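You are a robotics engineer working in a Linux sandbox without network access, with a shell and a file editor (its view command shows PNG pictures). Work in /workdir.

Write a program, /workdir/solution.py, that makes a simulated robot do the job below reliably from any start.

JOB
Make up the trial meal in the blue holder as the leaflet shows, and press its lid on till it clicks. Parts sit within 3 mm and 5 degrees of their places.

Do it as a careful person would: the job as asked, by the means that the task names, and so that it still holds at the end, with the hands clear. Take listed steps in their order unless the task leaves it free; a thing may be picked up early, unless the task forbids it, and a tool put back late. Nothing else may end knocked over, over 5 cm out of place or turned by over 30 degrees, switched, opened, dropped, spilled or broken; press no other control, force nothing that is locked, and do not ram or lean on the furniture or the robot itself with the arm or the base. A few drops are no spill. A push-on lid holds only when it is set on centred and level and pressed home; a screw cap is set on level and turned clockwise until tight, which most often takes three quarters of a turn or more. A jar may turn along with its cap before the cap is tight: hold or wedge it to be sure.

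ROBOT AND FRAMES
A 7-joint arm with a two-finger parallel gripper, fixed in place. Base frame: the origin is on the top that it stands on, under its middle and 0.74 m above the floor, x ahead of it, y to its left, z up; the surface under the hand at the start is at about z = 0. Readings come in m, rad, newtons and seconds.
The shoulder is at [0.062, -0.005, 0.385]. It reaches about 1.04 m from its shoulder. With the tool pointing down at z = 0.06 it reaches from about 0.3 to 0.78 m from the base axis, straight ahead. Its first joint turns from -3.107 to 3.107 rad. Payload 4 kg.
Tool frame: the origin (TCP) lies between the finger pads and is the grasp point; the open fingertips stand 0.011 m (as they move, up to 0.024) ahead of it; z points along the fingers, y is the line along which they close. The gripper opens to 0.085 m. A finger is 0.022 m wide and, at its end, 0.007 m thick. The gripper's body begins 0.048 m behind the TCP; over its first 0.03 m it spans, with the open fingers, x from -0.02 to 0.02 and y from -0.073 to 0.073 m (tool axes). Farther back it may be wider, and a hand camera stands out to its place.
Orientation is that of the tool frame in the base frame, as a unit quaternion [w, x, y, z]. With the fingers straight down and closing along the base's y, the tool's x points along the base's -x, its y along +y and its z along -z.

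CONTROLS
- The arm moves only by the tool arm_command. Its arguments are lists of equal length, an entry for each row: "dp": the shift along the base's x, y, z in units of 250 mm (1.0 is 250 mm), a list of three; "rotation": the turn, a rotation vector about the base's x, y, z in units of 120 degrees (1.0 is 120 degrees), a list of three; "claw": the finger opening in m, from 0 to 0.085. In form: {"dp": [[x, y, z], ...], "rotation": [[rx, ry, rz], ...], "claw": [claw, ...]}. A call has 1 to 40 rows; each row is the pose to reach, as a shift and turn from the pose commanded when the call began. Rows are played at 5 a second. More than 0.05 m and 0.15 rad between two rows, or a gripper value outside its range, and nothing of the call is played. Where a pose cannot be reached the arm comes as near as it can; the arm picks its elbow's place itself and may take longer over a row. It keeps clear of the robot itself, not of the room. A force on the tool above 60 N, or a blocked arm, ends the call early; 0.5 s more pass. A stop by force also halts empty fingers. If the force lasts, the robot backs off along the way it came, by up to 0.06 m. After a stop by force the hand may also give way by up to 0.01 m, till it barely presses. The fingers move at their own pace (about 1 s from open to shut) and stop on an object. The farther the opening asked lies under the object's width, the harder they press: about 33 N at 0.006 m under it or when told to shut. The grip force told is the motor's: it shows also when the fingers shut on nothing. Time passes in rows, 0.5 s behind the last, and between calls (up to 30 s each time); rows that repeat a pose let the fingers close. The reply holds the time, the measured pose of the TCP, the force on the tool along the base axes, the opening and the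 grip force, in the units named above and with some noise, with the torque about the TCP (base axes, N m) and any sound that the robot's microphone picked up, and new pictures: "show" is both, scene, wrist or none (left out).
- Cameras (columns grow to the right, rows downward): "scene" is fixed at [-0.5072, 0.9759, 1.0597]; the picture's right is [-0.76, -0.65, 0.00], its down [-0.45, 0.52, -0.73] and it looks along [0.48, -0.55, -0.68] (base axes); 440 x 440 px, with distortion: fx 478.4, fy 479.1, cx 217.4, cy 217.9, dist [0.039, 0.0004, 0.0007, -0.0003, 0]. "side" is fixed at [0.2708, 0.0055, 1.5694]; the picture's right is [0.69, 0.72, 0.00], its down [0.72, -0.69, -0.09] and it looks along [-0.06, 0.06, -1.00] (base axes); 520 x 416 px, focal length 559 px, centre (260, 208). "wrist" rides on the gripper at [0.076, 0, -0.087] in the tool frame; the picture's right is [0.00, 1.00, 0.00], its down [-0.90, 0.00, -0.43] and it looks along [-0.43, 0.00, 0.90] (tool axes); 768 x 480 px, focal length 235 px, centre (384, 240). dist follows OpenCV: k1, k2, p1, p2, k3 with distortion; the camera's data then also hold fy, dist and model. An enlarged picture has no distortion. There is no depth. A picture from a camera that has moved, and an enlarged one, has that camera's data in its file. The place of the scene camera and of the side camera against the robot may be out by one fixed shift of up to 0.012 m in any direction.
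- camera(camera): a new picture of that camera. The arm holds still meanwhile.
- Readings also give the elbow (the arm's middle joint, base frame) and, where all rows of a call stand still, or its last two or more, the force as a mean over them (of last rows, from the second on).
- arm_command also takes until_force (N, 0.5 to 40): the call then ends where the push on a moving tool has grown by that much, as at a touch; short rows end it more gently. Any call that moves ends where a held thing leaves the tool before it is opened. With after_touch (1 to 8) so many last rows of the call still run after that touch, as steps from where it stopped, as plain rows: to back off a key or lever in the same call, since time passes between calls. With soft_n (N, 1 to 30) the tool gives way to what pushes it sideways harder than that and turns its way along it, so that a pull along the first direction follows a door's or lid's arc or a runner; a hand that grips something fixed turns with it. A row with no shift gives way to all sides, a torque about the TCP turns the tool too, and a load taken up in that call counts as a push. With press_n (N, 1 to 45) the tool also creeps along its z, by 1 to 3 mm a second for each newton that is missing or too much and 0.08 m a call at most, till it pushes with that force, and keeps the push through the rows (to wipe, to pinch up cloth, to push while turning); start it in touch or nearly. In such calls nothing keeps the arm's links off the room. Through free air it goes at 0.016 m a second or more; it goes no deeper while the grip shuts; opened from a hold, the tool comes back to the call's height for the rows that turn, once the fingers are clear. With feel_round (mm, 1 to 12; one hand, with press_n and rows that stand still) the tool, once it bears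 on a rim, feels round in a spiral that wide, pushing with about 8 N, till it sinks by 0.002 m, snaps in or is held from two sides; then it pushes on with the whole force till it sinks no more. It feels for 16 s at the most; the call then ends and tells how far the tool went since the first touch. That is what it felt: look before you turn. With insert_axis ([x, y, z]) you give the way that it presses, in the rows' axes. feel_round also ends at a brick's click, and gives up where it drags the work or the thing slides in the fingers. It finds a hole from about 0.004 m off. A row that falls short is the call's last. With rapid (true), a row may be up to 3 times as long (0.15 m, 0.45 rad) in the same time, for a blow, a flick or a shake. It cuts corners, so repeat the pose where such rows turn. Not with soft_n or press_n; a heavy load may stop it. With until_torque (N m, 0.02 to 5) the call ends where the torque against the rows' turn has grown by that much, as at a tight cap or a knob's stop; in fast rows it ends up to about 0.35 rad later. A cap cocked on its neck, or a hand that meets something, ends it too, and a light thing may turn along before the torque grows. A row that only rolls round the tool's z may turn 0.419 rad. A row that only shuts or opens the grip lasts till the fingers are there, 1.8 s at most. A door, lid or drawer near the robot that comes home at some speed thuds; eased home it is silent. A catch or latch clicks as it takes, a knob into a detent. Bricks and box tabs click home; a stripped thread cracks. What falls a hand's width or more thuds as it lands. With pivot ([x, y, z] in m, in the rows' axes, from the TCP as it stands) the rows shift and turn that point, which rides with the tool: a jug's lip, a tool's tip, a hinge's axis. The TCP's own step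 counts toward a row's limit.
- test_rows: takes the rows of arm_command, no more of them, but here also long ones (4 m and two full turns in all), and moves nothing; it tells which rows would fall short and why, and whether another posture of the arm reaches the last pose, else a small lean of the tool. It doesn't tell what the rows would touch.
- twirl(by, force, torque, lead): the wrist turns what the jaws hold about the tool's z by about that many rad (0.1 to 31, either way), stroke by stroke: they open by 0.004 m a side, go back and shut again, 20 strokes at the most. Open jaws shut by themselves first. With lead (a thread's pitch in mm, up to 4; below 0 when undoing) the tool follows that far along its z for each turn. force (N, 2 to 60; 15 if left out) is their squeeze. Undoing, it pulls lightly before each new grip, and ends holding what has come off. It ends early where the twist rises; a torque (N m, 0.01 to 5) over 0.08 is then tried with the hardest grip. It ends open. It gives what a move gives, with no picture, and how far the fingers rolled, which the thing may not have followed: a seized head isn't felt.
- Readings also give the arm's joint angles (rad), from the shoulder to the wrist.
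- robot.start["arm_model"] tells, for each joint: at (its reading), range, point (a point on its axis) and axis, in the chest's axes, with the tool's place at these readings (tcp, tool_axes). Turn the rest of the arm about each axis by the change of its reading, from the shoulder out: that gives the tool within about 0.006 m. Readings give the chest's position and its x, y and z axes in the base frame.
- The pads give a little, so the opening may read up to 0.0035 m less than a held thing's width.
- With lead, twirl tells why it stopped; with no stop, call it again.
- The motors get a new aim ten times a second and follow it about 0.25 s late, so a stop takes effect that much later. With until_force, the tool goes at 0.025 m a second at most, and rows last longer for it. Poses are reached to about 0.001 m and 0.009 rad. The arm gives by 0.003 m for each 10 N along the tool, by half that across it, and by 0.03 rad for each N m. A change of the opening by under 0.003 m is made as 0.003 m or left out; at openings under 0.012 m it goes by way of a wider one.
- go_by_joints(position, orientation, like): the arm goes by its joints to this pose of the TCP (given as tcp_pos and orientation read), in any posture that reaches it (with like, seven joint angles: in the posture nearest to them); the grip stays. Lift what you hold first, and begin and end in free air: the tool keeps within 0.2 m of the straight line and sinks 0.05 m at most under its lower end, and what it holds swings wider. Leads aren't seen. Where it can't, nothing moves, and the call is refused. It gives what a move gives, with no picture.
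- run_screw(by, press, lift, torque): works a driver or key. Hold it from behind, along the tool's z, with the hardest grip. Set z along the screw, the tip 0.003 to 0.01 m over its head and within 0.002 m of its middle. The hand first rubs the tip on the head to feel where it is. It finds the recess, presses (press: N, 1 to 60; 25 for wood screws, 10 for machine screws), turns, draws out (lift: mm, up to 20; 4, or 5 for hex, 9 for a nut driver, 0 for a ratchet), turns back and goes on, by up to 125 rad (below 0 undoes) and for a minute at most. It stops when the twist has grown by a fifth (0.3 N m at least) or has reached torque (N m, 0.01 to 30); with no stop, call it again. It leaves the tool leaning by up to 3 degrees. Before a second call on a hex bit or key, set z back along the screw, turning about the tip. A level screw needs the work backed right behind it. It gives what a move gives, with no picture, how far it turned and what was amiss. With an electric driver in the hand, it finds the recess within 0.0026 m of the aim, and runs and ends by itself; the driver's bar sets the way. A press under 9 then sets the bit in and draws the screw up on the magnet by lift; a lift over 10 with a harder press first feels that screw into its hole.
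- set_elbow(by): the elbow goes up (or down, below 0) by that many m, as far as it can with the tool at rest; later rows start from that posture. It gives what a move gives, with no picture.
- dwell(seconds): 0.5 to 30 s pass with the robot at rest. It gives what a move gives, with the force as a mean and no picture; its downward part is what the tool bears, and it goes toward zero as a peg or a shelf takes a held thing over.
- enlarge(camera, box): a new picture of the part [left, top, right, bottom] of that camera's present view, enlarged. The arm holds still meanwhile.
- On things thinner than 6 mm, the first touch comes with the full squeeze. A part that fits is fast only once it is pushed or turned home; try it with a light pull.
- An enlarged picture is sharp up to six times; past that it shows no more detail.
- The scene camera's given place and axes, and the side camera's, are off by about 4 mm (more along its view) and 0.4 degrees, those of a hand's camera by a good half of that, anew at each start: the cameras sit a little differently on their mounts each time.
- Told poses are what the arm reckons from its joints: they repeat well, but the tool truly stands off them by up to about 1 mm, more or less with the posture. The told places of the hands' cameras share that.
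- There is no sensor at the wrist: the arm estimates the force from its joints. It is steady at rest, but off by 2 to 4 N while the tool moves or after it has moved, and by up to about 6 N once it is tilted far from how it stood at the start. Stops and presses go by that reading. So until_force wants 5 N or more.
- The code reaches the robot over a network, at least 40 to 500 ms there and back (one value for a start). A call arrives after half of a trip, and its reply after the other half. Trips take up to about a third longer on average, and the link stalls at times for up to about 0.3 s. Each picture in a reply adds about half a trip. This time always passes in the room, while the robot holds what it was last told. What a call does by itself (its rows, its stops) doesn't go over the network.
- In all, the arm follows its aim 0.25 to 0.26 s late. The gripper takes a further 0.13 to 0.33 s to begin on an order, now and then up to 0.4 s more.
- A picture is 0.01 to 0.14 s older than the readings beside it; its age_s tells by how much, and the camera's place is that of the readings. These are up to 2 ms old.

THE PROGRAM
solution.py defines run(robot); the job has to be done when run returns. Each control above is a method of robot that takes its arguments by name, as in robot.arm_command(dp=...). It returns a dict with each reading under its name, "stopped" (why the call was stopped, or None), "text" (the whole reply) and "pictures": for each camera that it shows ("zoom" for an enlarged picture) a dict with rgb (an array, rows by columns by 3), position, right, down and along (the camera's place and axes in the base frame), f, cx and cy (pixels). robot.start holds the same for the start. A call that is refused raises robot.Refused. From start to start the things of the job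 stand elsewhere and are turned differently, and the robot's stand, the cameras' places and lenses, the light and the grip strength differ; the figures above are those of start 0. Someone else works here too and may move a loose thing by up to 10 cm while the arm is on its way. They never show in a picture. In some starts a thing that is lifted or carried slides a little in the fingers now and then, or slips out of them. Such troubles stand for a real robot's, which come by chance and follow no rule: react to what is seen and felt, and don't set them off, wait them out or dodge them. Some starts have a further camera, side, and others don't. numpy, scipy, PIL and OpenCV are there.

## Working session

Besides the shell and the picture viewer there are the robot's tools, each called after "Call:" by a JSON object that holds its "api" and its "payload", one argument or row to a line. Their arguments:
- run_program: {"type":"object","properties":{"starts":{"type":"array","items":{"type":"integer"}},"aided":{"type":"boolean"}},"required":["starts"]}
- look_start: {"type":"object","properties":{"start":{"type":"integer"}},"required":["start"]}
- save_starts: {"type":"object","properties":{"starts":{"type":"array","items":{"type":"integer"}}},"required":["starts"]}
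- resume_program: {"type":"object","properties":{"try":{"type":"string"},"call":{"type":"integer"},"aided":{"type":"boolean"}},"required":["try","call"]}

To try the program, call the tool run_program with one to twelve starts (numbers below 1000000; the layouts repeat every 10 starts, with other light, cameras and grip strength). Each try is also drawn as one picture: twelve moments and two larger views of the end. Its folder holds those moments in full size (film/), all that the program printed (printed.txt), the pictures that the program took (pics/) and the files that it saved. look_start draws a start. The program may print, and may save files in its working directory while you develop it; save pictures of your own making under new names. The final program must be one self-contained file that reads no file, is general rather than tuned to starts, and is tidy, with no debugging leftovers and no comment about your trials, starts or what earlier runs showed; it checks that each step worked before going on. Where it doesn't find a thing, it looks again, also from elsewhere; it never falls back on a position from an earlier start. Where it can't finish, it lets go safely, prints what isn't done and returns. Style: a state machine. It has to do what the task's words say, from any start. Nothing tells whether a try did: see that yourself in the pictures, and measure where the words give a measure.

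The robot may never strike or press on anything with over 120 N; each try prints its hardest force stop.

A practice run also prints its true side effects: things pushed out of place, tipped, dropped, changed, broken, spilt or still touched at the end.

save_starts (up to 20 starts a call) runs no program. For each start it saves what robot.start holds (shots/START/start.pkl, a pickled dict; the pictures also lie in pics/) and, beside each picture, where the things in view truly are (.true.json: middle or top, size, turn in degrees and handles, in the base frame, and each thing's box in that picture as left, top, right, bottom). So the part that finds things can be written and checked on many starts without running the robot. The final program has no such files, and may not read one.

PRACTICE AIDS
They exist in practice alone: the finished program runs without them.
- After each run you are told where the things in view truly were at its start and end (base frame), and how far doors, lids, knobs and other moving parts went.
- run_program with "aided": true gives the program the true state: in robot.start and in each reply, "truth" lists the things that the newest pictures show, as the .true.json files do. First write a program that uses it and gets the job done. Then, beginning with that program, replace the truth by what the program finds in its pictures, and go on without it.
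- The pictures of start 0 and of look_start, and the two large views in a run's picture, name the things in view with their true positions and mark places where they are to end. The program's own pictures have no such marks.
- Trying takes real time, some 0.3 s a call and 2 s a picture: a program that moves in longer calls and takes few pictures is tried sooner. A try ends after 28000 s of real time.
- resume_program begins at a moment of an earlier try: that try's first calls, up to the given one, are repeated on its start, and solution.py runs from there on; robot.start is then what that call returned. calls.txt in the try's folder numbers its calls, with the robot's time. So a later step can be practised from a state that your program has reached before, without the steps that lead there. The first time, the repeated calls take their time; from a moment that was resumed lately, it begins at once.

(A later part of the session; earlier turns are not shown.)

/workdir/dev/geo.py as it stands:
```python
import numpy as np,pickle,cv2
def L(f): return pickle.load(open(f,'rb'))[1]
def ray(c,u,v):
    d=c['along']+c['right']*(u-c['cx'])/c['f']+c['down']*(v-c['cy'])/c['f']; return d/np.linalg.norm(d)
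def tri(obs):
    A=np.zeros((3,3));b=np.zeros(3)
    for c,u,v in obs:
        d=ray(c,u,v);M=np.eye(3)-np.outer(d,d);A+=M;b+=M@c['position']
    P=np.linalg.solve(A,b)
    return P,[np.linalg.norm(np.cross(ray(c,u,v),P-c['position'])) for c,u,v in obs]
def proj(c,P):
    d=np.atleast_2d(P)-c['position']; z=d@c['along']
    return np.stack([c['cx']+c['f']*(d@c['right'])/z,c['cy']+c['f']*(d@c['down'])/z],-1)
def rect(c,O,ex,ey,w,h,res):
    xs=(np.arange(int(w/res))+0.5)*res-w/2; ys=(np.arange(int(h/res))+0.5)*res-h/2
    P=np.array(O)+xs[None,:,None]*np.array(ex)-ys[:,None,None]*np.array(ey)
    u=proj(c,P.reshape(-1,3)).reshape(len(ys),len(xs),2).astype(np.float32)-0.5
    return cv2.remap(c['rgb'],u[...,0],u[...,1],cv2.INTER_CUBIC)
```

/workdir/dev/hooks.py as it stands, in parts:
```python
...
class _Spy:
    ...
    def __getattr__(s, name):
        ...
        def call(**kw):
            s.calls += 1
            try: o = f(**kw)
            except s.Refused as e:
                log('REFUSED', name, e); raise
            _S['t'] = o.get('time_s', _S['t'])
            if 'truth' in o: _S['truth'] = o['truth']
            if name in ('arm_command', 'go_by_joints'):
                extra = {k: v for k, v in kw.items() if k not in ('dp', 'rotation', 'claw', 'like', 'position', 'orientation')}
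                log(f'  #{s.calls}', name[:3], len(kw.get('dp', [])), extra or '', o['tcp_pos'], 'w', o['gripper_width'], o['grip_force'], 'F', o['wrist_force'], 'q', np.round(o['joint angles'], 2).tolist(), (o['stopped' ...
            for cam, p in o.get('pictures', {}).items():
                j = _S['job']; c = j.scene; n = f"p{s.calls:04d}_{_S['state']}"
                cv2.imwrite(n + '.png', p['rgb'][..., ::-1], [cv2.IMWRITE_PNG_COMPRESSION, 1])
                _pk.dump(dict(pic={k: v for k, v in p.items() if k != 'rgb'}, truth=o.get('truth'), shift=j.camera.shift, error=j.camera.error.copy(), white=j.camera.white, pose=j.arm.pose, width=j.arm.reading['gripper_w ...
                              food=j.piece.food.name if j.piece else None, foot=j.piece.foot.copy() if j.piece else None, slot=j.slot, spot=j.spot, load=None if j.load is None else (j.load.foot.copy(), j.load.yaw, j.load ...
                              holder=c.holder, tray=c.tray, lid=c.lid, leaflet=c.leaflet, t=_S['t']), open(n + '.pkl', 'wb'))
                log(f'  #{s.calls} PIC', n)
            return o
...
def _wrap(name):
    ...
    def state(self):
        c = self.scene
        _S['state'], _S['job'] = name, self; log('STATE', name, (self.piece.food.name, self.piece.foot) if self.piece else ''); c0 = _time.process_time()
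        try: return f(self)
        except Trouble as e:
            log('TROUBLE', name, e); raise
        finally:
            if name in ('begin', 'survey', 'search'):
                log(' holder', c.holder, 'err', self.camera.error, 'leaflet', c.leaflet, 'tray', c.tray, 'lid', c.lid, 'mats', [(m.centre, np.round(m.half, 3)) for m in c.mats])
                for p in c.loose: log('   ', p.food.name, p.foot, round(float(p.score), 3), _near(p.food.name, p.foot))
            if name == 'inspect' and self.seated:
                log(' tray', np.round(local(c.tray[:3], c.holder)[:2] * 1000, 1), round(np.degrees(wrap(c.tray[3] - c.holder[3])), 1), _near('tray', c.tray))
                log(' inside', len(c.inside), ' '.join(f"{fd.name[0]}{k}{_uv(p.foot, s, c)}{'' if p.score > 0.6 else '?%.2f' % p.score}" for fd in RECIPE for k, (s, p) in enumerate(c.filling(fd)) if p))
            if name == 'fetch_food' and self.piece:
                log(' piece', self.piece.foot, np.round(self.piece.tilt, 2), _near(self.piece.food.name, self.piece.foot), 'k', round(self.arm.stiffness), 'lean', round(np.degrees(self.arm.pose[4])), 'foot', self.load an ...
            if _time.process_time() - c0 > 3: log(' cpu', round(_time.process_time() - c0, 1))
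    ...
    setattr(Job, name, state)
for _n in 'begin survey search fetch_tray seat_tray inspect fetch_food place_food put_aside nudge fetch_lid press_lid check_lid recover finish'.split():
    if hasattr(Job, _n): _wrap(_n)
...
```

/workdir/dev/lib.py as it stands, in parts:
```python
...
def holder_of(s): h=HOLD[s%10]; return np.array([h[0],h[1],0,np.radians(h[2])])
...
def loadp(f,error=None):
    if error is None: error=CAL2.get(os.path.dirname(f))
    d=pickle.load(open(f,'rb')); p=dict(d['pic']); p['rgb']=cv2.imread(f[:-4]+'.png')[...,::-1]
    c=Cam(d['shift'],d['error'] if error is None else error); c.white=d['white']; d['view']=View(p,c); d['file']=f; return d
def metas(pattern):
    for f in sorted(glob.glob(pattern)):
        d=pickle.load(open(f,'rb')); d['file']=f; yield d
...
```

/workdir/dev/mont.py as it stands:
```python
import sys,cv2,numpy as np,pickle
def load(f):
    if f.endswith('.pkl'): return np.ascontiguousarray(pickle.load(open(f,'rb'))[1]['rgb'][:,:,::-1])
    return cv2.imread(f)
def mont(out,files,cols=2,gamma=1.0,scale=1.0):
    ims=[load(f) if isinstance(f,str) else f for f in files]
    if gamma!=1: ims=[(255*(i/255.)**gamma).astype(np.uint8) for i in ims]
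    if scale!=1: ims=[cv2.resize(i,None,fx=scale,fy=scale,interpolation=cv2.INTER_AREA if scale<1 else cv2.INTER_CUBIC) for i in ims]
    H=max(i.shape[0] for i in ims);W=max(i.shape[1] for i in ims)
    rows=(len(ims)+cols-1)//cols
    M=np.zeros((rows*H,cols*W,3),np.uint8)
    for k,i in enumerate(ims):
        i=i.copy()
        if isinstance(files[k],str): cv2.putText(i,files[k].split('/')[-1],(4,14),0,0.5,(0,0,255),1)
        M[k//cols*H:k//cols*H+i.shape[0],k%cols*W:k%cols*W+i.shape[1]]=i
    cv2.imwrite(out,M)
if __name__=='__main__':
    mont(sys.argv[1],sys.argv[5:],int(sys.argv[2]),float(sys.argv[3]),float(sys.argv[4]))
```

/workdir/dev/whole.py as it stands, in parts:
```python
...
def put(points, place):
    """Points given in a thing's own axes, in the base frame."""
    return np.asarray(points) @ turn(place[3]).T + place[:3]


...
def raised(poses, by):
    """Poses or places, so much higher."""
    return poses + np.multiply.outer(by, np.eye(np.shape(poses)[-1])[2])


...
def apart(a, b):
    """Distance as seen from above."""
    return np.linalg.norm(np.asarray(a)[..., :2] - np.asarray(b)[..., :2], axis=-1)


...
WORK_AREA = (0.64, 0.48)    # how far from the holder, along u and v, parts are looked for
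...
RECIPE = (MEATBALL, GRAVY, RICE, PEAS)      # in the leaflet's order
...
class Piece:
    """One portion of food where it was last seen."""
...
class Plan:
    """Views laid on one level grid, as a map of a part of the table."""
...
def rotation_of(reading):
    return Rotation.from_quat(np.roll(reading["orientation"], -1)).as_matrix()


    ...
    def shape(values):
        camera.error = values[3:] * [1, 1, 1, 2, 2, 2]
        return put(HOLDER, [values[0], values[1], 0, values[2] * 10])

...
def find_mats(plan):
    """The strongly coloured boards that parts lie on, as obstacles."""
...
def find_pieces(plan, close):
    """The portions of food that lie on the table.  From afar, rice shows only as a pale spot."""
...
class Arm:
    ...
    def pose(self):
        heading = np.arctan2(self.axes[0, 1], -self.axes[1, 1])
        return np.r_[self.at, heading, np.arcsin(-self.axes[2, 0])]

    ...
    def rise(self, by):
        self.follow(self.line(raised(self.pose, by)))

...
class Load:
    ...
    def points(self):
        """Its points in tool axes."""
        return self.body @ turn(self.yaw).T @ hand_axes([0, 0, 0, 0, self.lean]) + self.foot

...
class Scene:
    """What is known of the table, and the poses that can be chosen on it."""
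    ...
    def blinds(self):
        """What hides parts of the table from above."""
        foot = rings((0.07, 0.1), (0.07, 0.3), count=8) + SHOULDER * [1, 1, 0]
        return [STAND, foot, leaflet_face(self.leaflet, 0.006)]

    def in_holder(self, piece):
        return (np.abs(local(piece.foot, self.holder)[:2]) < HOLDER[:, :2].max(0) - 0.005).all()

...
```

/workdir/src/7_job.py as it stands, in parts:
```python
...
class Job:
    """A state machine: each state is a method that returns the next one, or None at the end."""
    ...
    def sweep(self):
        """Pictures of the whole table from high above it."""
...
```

```bash
cd /workdir; cat > dev/fake.py <<'E'
"""Logic test with a kinematic robot and true perception."""
from lib import *
import whole as W
LEAF={}
for d in glob.glob('/workdir/runs/01[45]_start3?'):
    LEAF[int(d[-1])]=list(metas(d+'/p*.pkl'))[-1]['leaflet']
MATS=pickle.load(open('/workdir/dev/mats.pkl','rb')) if os.path.exists('/workdir/dev/mats.pkl') else {}
class Fake:
    class Refused(Exception): pass
    def __init__(s,L,seed):
        s.rng=np.random.default_rng(seed); s.start=pickle.load(open(f'/workdir/shots/{L}/start.pkl','rb')); s.L=L
        s.p=np.array(s.start['tcp_pos']); s.R=rotation_of(s.start); s.w=0.085; s.held=None; s.rows=0; s.calls=0
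        s.pieces=[]
        T=list({(t['name'],tuple(t['centre'])):t for m in list(metas(glob.glob(f'/workdir/runs/01[45]_start3{L}')[0]+'/p*.pkl'))[:11] for t in m['truth']}.values())
        for t in T:
            f=next((f for f in RECIPE if f.name in t['name']),None)
            if f and all(apart(t['centre'],q.foot)>0.01 for q in s.pieces): s.pieces.append(Piece(f,np.r_[t['centre'][:2],t['centre'][2]-f.height/2]))
            if 'tray' in t['name']: s.tray=np.r_[t['centre'][:2],0,np.radians(t['yaw'])]
            if 'lid' in t['name']: s.lid=np.r_[t['centre'][:2],0,np.radians(t['yaw'])]
    def reading(s,**k):
        f=10 if s.held is not None else 0
        return dict(tcp_pos=list(s.p),orientation=list(np.roll(Rotation.from_matrix(s.R).as_quat(),1)),gripper_width=s.w,grip_force=f,stopped=None,text='',heard='snap',**{'joint angles':[0]*7},**k)
    def arm_command(s,dp,rotation,claw,**o):
        dp=np.array(dp)*0.25; R=Rotation.from_rotvec(np.array(rotation)*np.radians(120)); s.rows+=len(dp); s.calls+=1
        assert np.linalg.norm(np.diff(np.r_[[[0,0,0]],dp],axis=0),axis=1).max()<0.05
        RR=Rotation.concatenate([Rotation.identity(),R]); assert (RR[1:]*RR[:-1].inv()).magnitude().max()<0.15
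        s.p=s.p+dp[-1]; s.R=R[-1].as_matrix()@s.R; c=claw[-1]; j=s.job
        if s.held is None and c<s.w-1e-4 and s.p[2]<0.08:
            st=s.state
            if st=='fetch_tray' and c==0: s.held='tray'; s.w=0.004
            elif st=='fetch_lid' and c==0: s.held='lid'; s.w=0.022
            elif st=='fetch_food' and c<2*j.piece.food.radius:
                s.held=min(s.pieces,key=lambda q:apart(q.foot,j.piece.foot)); s.off=(s.held.foot-s.p)@s.R; s.w=c+0.003
            else: s.w=c
        elif s.held is not None and c>s.w:
            if isinstance(s.held,Piece):
                f=s.p+s.R@s.off; lv=0.012 if j.seated and j.scene.in_holder(Piece(None,f)) else 0
                s.drops.append((s.held.food.name[0],round((f[2]-lv)*1000),round(np.degrees(j.arm.pose[4]))))
                s.held.foot=np.r_[f[:2]+s.rng.normal(0,s.noise,2),lv]
            s.held=None; s.w=c
        elif s.held is None: s.w=c
        r=s.reading()
        if s.state=='nudge' and o and abs(dp[-1][2])<1e-4:
            q=min(s.pieces,key=lambda q:apart(q.foot,j.piece.foot)); n=dp[-1]/np.linalg.norm(dp[-1]); q.foot=q.foot+dp[-1]-0.002*n
        if o and s.state in('seat_tray','press_lid'): s.p[2]+=0.004; r=s.reading(); r['stopped']='force'
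        return r
def go(L,seed,noise=0.0006):
    r=Fake(L,seed); r.noise=noise; r.drops=[]; j=r.job=Job(r); sc=j.scene; h=holder_of(L)
    copy=lambda q:Piece(q.food,q.foot+np.r_[r.rng.normal(0,0.0003,2),0])
    j.enlarged=lambda box:None; j.slide=lambda v,st,n,*a:np.zeros(n)
    class P: 
        cell=0.0025; u,v=np.arange(-.64,.64,cell),np.arange(-.48,.48,cell); points=put(np.stack(np.broadcast_arrays(u,v[:,None],0.0),-1),h)
    W.plain_table=lambda p:np.ones(p.points.shape[:2],bool); W.tray_way_round=lambda v,p:p
    W.fit_flat=lambda v,b,p,*a:(p,1.0)
    W.find_contents=lambda v,t:[copy(q) for q in r.pieces if sc.in_holder(q)]
    W.fit_piece=lambda v,f,foot,*a:copy(min(r.pieces,key=lambda q:apart(q.foot,foot)))
    def stock(*a,**k):
        sc.loose=[copy(q) for q in r.pieces if not(j.seated and sc.in_holder(q))]; sc.table=P; sc.lid=r.lid; sc.mats=MATS.get(L,[])
        if not j.seated: sc.tray=r.tray
        return j.inspect if j.seated else j.decide
    j.take_stock=stock
    j.refresh=lambda v,c,half:[p for p in sc.loose if apart(p.foot,c)<half]
    def begin():
        j.arm.rise(0.42-j.arm.at[2]); j.sweep(); sc.holder=h; sc.leaflet=LEAF[L]; return stock()
    state=begin; seq=[]; t0=time.time(); n=0
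    while state is not None and n<4:
        r.state=state.__name__; seq.append(r.state)
        try: state=state()
        except Trouble as e: print('  TROUBLE',r.state,e,j.piece and (j.piece.food.name,j.piece.foot),j.arm.pose); state=j.recover; n+=1
    print(L,len(r.pieces),'rows',r.rows,'calls',r.calls,'nudges',seq.count('nudge'),'aside',seq.count('put_aside'),' '.join(f'{a}{b}/{c}' for a,b,c in r.drops),f'{time.time()-t0:.0f}s',flush=True)
    return j
if __name__=='__main__':
    for L in sys.argv[1:]: go(int(L),0)
E
cat > dev/mk_mats.py <<'E'
from lib import *
out={}
for d in sorted(glob.glob('runs/01[45]_start3?')):
    M=list(metas(d+'/p*.pkl')); V=[loadp(m['file'])['view'] for m in M[:11]]
    for v in V: v.camera.white=M[-1]['white']
    sc=Scene(holder=M[-1]['holder'],leaflet=M[-1]['leaflet'])
    out[int(d[-1])]=find_mats(Plan(V,raised(sc.holder,0.005),WORK_AREA,0.0025,sc.blinds()))
    P=find_pieces(Plan(V,raised(sc.holder,0.024),WORK_AREA,0.0025,sc.blinds()),False)
    print(d[-2:],len(out[int(d[-1])]),' '.join(f'{p.food.name[0]}{p.score*1000:.0f}' for p in sorted(P,key=lambda p:p.food.name)))
pickle.dump(out,open('dev/mats.pkl','wb'))
E
python3 dev/mk_mats.py; (python3 dev/fake.py 0 1 2 3 4 > v/f1.txt 2>&1 &  python3 dev/fake.py 5 6 7 8 9 > v/f2.txt 2>&1; wait); cat v/f1.txt v/f2.txt
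```

```text
30 1 g144 g100 g98 m128 m124 m123 m121 m92 m90 p120 p117 p110 r87 r69
31 2 g101 m121 m116 m115 m108 m107 m99 m97 m95 p103 p94 p94 r98 r57
32 2 g153 g145 g125 g114 g88 m113 m111 m106 m87 p108 p103 p102 r94 r68 r16 r15
33 2 g157 g111 g95 m125 m124 m122 m96 m95 m91 p116 p95 p93 r98 r61 r18
34 1 g146 g144 g98 m126 m124 m112 m111 m105 m104 p107 p92 p90 r105 r75
35 2 g141 g125 m121 m116 m115 m114 m109 m101 m75 p105 p94 p90 r59 r31
36 2 g123 g101 g93 m122 m117 m112 m100 m98 m93 p109 p95 p89 r84 r49 r20 r18
37 2 g144 g131 g126 m117 m116 m115 m97 m97 m91 p105 p99 p83 r69 r65
38 1 g149 g105 g93 g86 m123 m121 m113 m99 m93 p111 p108 p101 r73 r70 r24 r18
39 2 g145 g96 m121 m111 m105 m101 m96 m94 m74 p105 p99 p84 r85 r49
Still running in the background as job /tmp/bash_jobs.1000/fa178b83919c (pid 4160).
```

```bash
cd /workdir; ls /tmp/bash_jobs.1000/fa178b83919c; cat /tmp/bash_jobs.1000/fa178b83919c/rc 2>/dev/null; ps aux | grep python | head; wc v/f1.txt v/f2.txt; tail -n 30 v/f1.txt; echo ----; tail -n 30 v/f2.txt
```

```text
pid
stderr
stdout
waiter
agent     4196  0.0  0.0   4320  2640 ?        S    06:32   0:00 grep python
  12  258 1436 v/f1.txt
  16  340 1835 v/f2.txt
  28  598 3271 total
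  TROUBLE place_food its place in the tray is taken ('gravy pellet', array([ 0.43 , -0.189,  0.001])) [ 0.43  -0.189  0.092 -0.524  0.   ]
  TROUBLE place_food its place in the tray is taken ('gravy pellet', array([0.371, 0.2  , 0.   ])) [0.371 0.2   0.092 0.524 0.   ]
  TROUBLE fetch_food there is no room for the fingers at a gravy pellet ('gravy pellet', array([0.202, 0.256, 0.012])) [ 0.186  0.221  0.191 -0.     0.   ]
Not done: a gravy pellet lies 6.9 mm off its place
0 14 rows 2186 calls 271 nudges 4 aside 2 m3/0 m3/0 m3/0 m1/0 m3/0 m13/0 g1/0 g1/0 g1/0 g26/0 g9/8 r5/16 r3/4 p1/16 p0/16 p13/16 101s
  TROUBLE nudge there is no free way for the hand ('pea portion', array([ 0.265, -0.095,  0.012])) [ 0.344 -0.086  0.224  2.094 -0.105]
  TROUBLE nudge there is no free way for the hand ('pea portion', array([ 0.265, -0.095,  0.012])) [ 0.294  0.016  0.231 -1.047  0.   ]
  TROUBLE nudge there is no free way for the hand ('pea portion', array([ 0.264, -0.094,  0.012])) [ 0.294  0.016  0.231 -1.047  0.   ]
  TROUBLE nudge there is no free way for the hand ('pea portion', array([ 0.265, -0.095,  0.012])) [ 0.294  0.016  0.231 -1.047  0.   ]
1 14 rows 2096 calls 241 nudges 7 aside 0 m4/-6 m3/4 m3/0 m1/0 m3/0 m13/0 g1/4 g26/0 g9/12 r3/8 r3/8 p1/20 p1/20 57s
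The meal is made up and its lid is on.
2 14 rows 1924 calls 234 nudges 4 aside 0 m5/-12 m2/0 m3/0 m1/0 m3/0 m12/0 g1/12 g7/0 g9/0 r5/16 r4/4 p1/20 p1/16 p12/16 57s
----
  TROUBLE fetch_food there is no free way for the hand ('pea portion', array([ 0.315, -0.399,  0.   ])) [ 0.277 -0.334  0.113 -1.047  0.   ]
  TROUBLE fetch_food there is no free way for the hand ('pea portion', array([ 0.315, -0.399,  0.   ])) [ 0.277 -0.334  0.113 -1.047  0.   ]
  TROUBLE fetch_food there is no free way for the hand ('pea portion', array([ 0.315, -0.399,  0.   ])) [ 0.277 -0.334  0.113 -1.047  0.   ]
  TROUBLE fetch_food there is no free way for the hand ('pea portion', array([ 0.315, -0.399,  0.   ])) [ 0.277 -0.333  0.113 -1.047  0.   ]
5 14 rows 2254 calls 258 nudges 5 aside 0 m7/-18 m2/16 m3/-6 m0/-6 m2/0 m11/0 g0/8 g7/0 g9/0 r2/8 r2/0 p0/8 p1/4 66s
The meal is made up and its lid is on.
6 14 rows 1896 calls 241 nudges 5 aside 0 m7/-18 m3/0 m3/0 m1/0 m3/0 m12/0 g1/0 g7/0 g9/0 r5/16 r3/0 p1/8 p1/4 p11/4 57s
  TROUBLE place_food its place in the tray is taken ('gravy pellet', array([ 0.043, -0.253,  0.011])) [ 0.042 -0.256  0.093 -1.833  0.14 ]
  TROUBLE nudge there is no free way for the hand ('pea portion', array([ 0.264, -0.094,  0.012])) [ 0.344 -0.086  0.224  2.094 -0.105]
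  TROUBLE nudge there is no free way for the hand ('pea portion', array([ 0.264, -0.094,  0.012])) [ 0.294  0.016  0.231 -1.047  0.   ]
  TROUBLE nudge there is no free way for the hand ('pea portion', array([ 0.264, -0.095,  0.012])) [ 0.294  0.016  0.231 -1.047  0.   ]
7 14 rows 2095 calls 247 nudges 7 aside 1 m3/0 m3/4 m5/12 m1/0 m3/0 m13/0 g1/12 g1/8 g9/12 g9/0 r3/8 r3/8 p1/20 p1/20 43s
The meal is made up and its lid is on.
8 14 rows 2043 calls 252 nudges 6 aside 0 m4/-12 m2/8 m2/0 m0/0 m2/0 m12/0 g0/8 g9/16 g10/8 r5/16 r3/8 p0/25 p0/25 p12/16 36s
The meal is made up and its lid is on.
9 14 rows 1898 calls 240 nudges 5 aside 0 m7/-18 m3/0 m3/0 m1/0 m3/0 m13/0 g0/8 g6/0 g8/0 r4/16 r3/0 p1/8 p1/4 p11/4 49s
```

```bash
cd /workdir; wc src/*.py dev/*.py; cat src/1_head.py src/2_things.py
```

```text
    88    439   3175 src/1_head.py
   103    607   4627 src/2_things.py
   218   1194  10936 src/3_vision.py
   250   1614  13194 src/4_find.py
   241   1379  11583 src/5_motion.py
   235   1674  13321 src/6_plan.py
   483   2412  22784 src/7_job.py
    19     70   1252 dev/c1.py
   107    349   6506 dev/explib.py
    73    309   4841 dev/fake.py
    18     42    941 dev/geo.py
    72    564   5035 dev/hooks.py
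    37    135   2175 dev/lib.py
    24     65   2192 dev/m1.py
    20     56   1274 dev/m2.py
    10     31    613 dev/mk_mats.py
    18     65    996 dev/mont.py
    60    189   3838 dev/p0.py
    17     70   1255 dev/p1.py
    21     92   1225 dev/recal.py
    39    124   2428 dev/s1.py
    13     39    745 dev/t1.py
    12     37    612 dev/t10.py
    33    104   2191 dev/t11.py
    20     96   1540 dev/t12.py
    12     43    768 dev/t13.py
    16     33   1158 dev/t14.py
    21     93   1413 dev/t15.py
    13     50    730 dev/t16.py
    19     97   1582 dev/t17.py
    27    102   1712 dev/t18.py
    17    109   1289 dev/t19.py
    10     35    506 dev/t2.py
    26     90   1582 dev/t3.py
     6     27    366 dev/t4.py
     8     21    407 dev/t5.py
    24    139   1880 dev/t6.py
    18     61   1017 dev/t7.py
    12     35    618 dev/t8.py
    27    101   1546 dev/t9.py
    19     40   1154 dev/top.py
  1618   9319  79620 dev/whole.py
  4124  22151 216627 total
"""Make up the trial meal in the blue holder and press its lid on.

All lengths are in metres.  A pose of the hand is [x, y, z, heading, lean]: the heading points
from the fingers to the hand camera, and a positive lean tips the wrist that way.  A flat thing
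has a place [x, y, z, yaw]; the tray's own axes are u (to the right, facing the leaflet) and v
(towards the leaflet).
"""
import itertools
from collections import Counter
from contextlib import suppress
from dataclasses import dataclass, field, replace

import cv2
import numpy as np
from scipy import ndimage
from scipy.optimize import linear_sum_assignment
from scipy.spatial.transform import Rotation

UP = np.array([0.0, 0.0, 1.0])


# ---------------------------------------------------------------------------------- geometry

def wrap(angle):
    return (angle + np.pi) % (2 * np.pi) - np.pi


def turn(angle):
    return Rotation.from_rotvec(angle * UP).as_matrix()


def put(points, place):
    """Points given in a thing's own axes, in the base frame."""
    return np.asarray(points) @ turn(place[3]).T + place[:3]


def local(points, place):
    """Points given in the base frame, in a thing's own axes."""
    return (np.asarray(points) - place[:3]) @ turn(place[3])


def raised(poses, by):
    """Poses or places, so much higher."""
    return poses + np.multiply.outer(by, np.eye(np.shape(poses)[-1])[2])


def corners(*layers):
    """Corners of level rectangles, each given as (half length, half width, height)."""
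    return np.array([(i * a, j * b, z) for a, b, z in layers
                     for i, j in ((-1, -1), (1, -1), (1, 1), (-1, 1))])


def rings(*layers, count=32):
    """Points on level circles, each given as (radius, height)."""
    angles = np.arange(count) * 2 * np.pi / count
    return np.array([(r * np.cos(a), r * np.sin(a), z) for r, z in layers for a in angles])


def around(centre, half):
    """Corners of a flat box round a point."""
    return corners((half, half, -0.012), (half, half, 0.012)) + centre


def apart(a, b):
    """Distance as seen from above."""
    return np.linalg.norm(np.asarray(a)[..., :2] - np.asarray(b)[..., :2], axis=-1)


class Solid:
    """An obstacle: a box, blown up sideways by a radius and then all round by a skin."""

    def __init__(self, centre, half, axes=np.eye(3), radius=0.0, skin=0.0):
        self.centre, self.half, self.axes = np.array(centre), half, axes
        self.radius, self.skin = radius, skin
        self.top = centre[2] + np.abs(axes[2]) @ half + skin + radius * (axes[2, 2] < 1)

    @classmethod
    def block(cls, place, u, v, top, margin=0.0):
        """The block that spans the ranges u and v of a thing's axes, up to a height in it."""
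        half = (np.ptp(u) / 2, np.ptp(v) / 2, top + margin)
        return cls(put((np.mean(u), np.mean(v), 0), place), half, turn(place[3]), margin)

    def distance(self, points):
        x, y, z = np.moveaxis(np.abs((points - self.centre) @ self.axes) - self.half, -1, 0)
        flat = np.hypot(x.clip(0), y.clip(0)) + np.maximum(x, y).clip(None, 0) - self.radius
        return np.hypot(flat.clip(0), z.clip(0)) + np.maximum(flat, z).clip(None, 0) - self.skin


# ------------------------------------------------------------------------ the things of the job

HOLDER = corners((0.118, 0.074, 0.0), (0.118, 0.074, 0.0207))
HOLDER_FLOOR, HOLDER_TOP = 0.008, 0.023
TRAY = corners((0.101, 0.057, 0.0), (0.107, 0.063, 0.0365), (0.107, 0.063, 0.038))
TRAY_FLOOR, TRAY_RIM, DIVIDER_TOP = 0.004, 0.038, 0.0205
TRAY_INSIDE = (0.099, 0.055)
DIVIDERS = [((0.001, 0.005), (-0.055, 0.055)), ((0.057, 0.061), (-0.055, 0.055)),
            ((-0.099, 0.001), (-0.017, -0.013))]
LID = corners((0.1105, 0.0665, 0.0), (0.1105, 0.0665, 0.008))
LID_RIM = corners((0.1098, 0.0658, 0.004))      # the middle of the band that its skirt shows as
LID_HANDLE, LID_PLATE, LID_TOP = (0.045, 0.011), 0.009, 0.025
LID_SEAT = 0.031            # height of a closed lid's lower edge over the tray's foot
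LEAFLET_WIDTH, LEAFLET_LENGTH, LEAFLET_LEAN = 0.42, 0.30, np.radians(30)
WORK_AREA = (0.64, 0.48)    # how far from the holder, along u and v, parts are looked for
GROUND_LEVELS = (0.0, HOLDER_FLOOR, 0.01)   # bare top, holder's floor, mats


@dataclass(eq=False)
class Food:
    name: str
    signal: str         # the picture signal in which it stands out
    body: np.ndarray    # points on its surface, about the middle of its foot
    width: float        # the opening at which the pads begin to press on it
    squeeze: float      # newtons that hold it without a dent
    bites: tuple        # how far under its top the fingertips may take it, the surest first
    bounce: float       # how much a fall speaks against a way to put it down, for each metre
    slots: list         # its places (u, v) in the tray, in an order that leaves the fingers room

    @property
    def radius(self):
        return self.body[:, 0].max()

    @property
    def height(self):
        return self.body[:, 2].max()


SPHERE = rings(*[(0.015 * np.sin(a), 0.015 - 0.015 * np.cos(a))
                 for a in np.linspace(0, np.pi, 13)], count=24)
PELLET = rings((0.015, 0.0), (0.014, 0.0175), (0.0125, 0.019))
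DISC = rings((0.0235, 0.0), (0.0235, 0.022), (0.022, 0.024))
LUMP = rings((0.013, 0.0), (0.0155, 0.003), (0.0155, 0.019), (0.013, 0.022))
COLUMNS = (-0.0823, -0.0157, -0.049)
MEATBALL = Food("meatball", "red", SPHERE, 0.030, 9.0, (0.020, 0.017, 0.014), 2000,
                [(u, v) for v in (0.004, 0.038) for u in COLUMNS])
GRAVY = Food("gravy pellet", "red", PELLET, 0.0283, 4.3, (0.010, 0.0085, 0.007), 900,
             [(u, -0.036) for u in COLUMNS])
RICE = Food("rice portion", "grain", DISC, 0.0453, 4.3, (0.011, 0.009, 0.007), 900,
            [(0.031, -0.0272), (0.031, 0.0272)])
PEAS = Food("pea portion", "green", LUMP, 0.0319, 4.3, (0.011, 0.0095, 0.008), 900,
            [(0.080, -0.0363), (0.080, 0.0363), (0.080, 0.0)])
RECIPE = (MEATBALL, GRAVY, RICE, PEAS)      # in the leaflet's order


@dataclass(eq=False)
class Piece:
    """One portion of food where it was last seen."""
    food: Food
    foot: np.ndarray
    score: float = 1.0          # how plainly it showed
    tilt: tuple = (0.0, 0.0)    # rotation vector about the base's x and y

    @property
    def middle(self):
        return self.foot + UP * self.food.height / 2

    def solid(self):
        radius, half = self.food.radius, self.food.height / 2
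        if self.food is MEATBALL:
            return Solid(self.foot, (0, 0, half), skin=radius + 0.0015)
        return Solid(self.middle, (0, 0, half), radius=radius, skin=0.0015)


def walls(place, inside, outside, top, margin):
    (a, b), (c, d) = inside, outside
    spans = [((-c, -a), (-d, d)), ((a, c), (-d, d)), ((-c, c), (-d, -b)), ((-c, c), (b, d))]
    return [Solid.block(place, u, v, top, margin) for u, v in spans]


def holder_solids(place):
    return walls(place, (0.103, 0.059), HOLDER[:, :2].max(0), HOLDER_TOP, 0.002)


def tray_solids(place):
    return (walls(place, TRAY_INSIDE, TRAY[:, :2].max(0), TRAY_RIM, 0.002)
            + [Solid.block(place, u, v, DIVIDER_TOP, 0.002) for u, v in DIVIDERS]
            + [Solid(place[:3], (*TRAY_INSIDE, TRAY_FLOOR + 0.001), turn(place[3]))])


def lid_solids(place):
    return [Solid(place[:3], (*LID[:, :2].max(0), LID_PLATE + 0.001), turn(place[3]), 0.002),
            Solid(place[:3], (*LID_HANDLE, LID_TOP + 0.002), turn(place[3]), 0.003)]


def leaflet_solids(place):
    axes = turn(place[3]) @ Rotation.from_rotvec([-LEAFLET_LEAN, 0, 0]).as_matrix()
    side = LEAFLET_WIDTH / 2
    board = Solid(place[:3] + axes @ [0, 0.003, LEAFLET_LENGTH / 2],
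                  (side, 0.003, LEAFLET_LENGTH / 2 + 0.012), axes, 0.012)
    return [board, Solid.block(place, (-side, side), (0.0, 0.17), 0.006, 0.005)]
```

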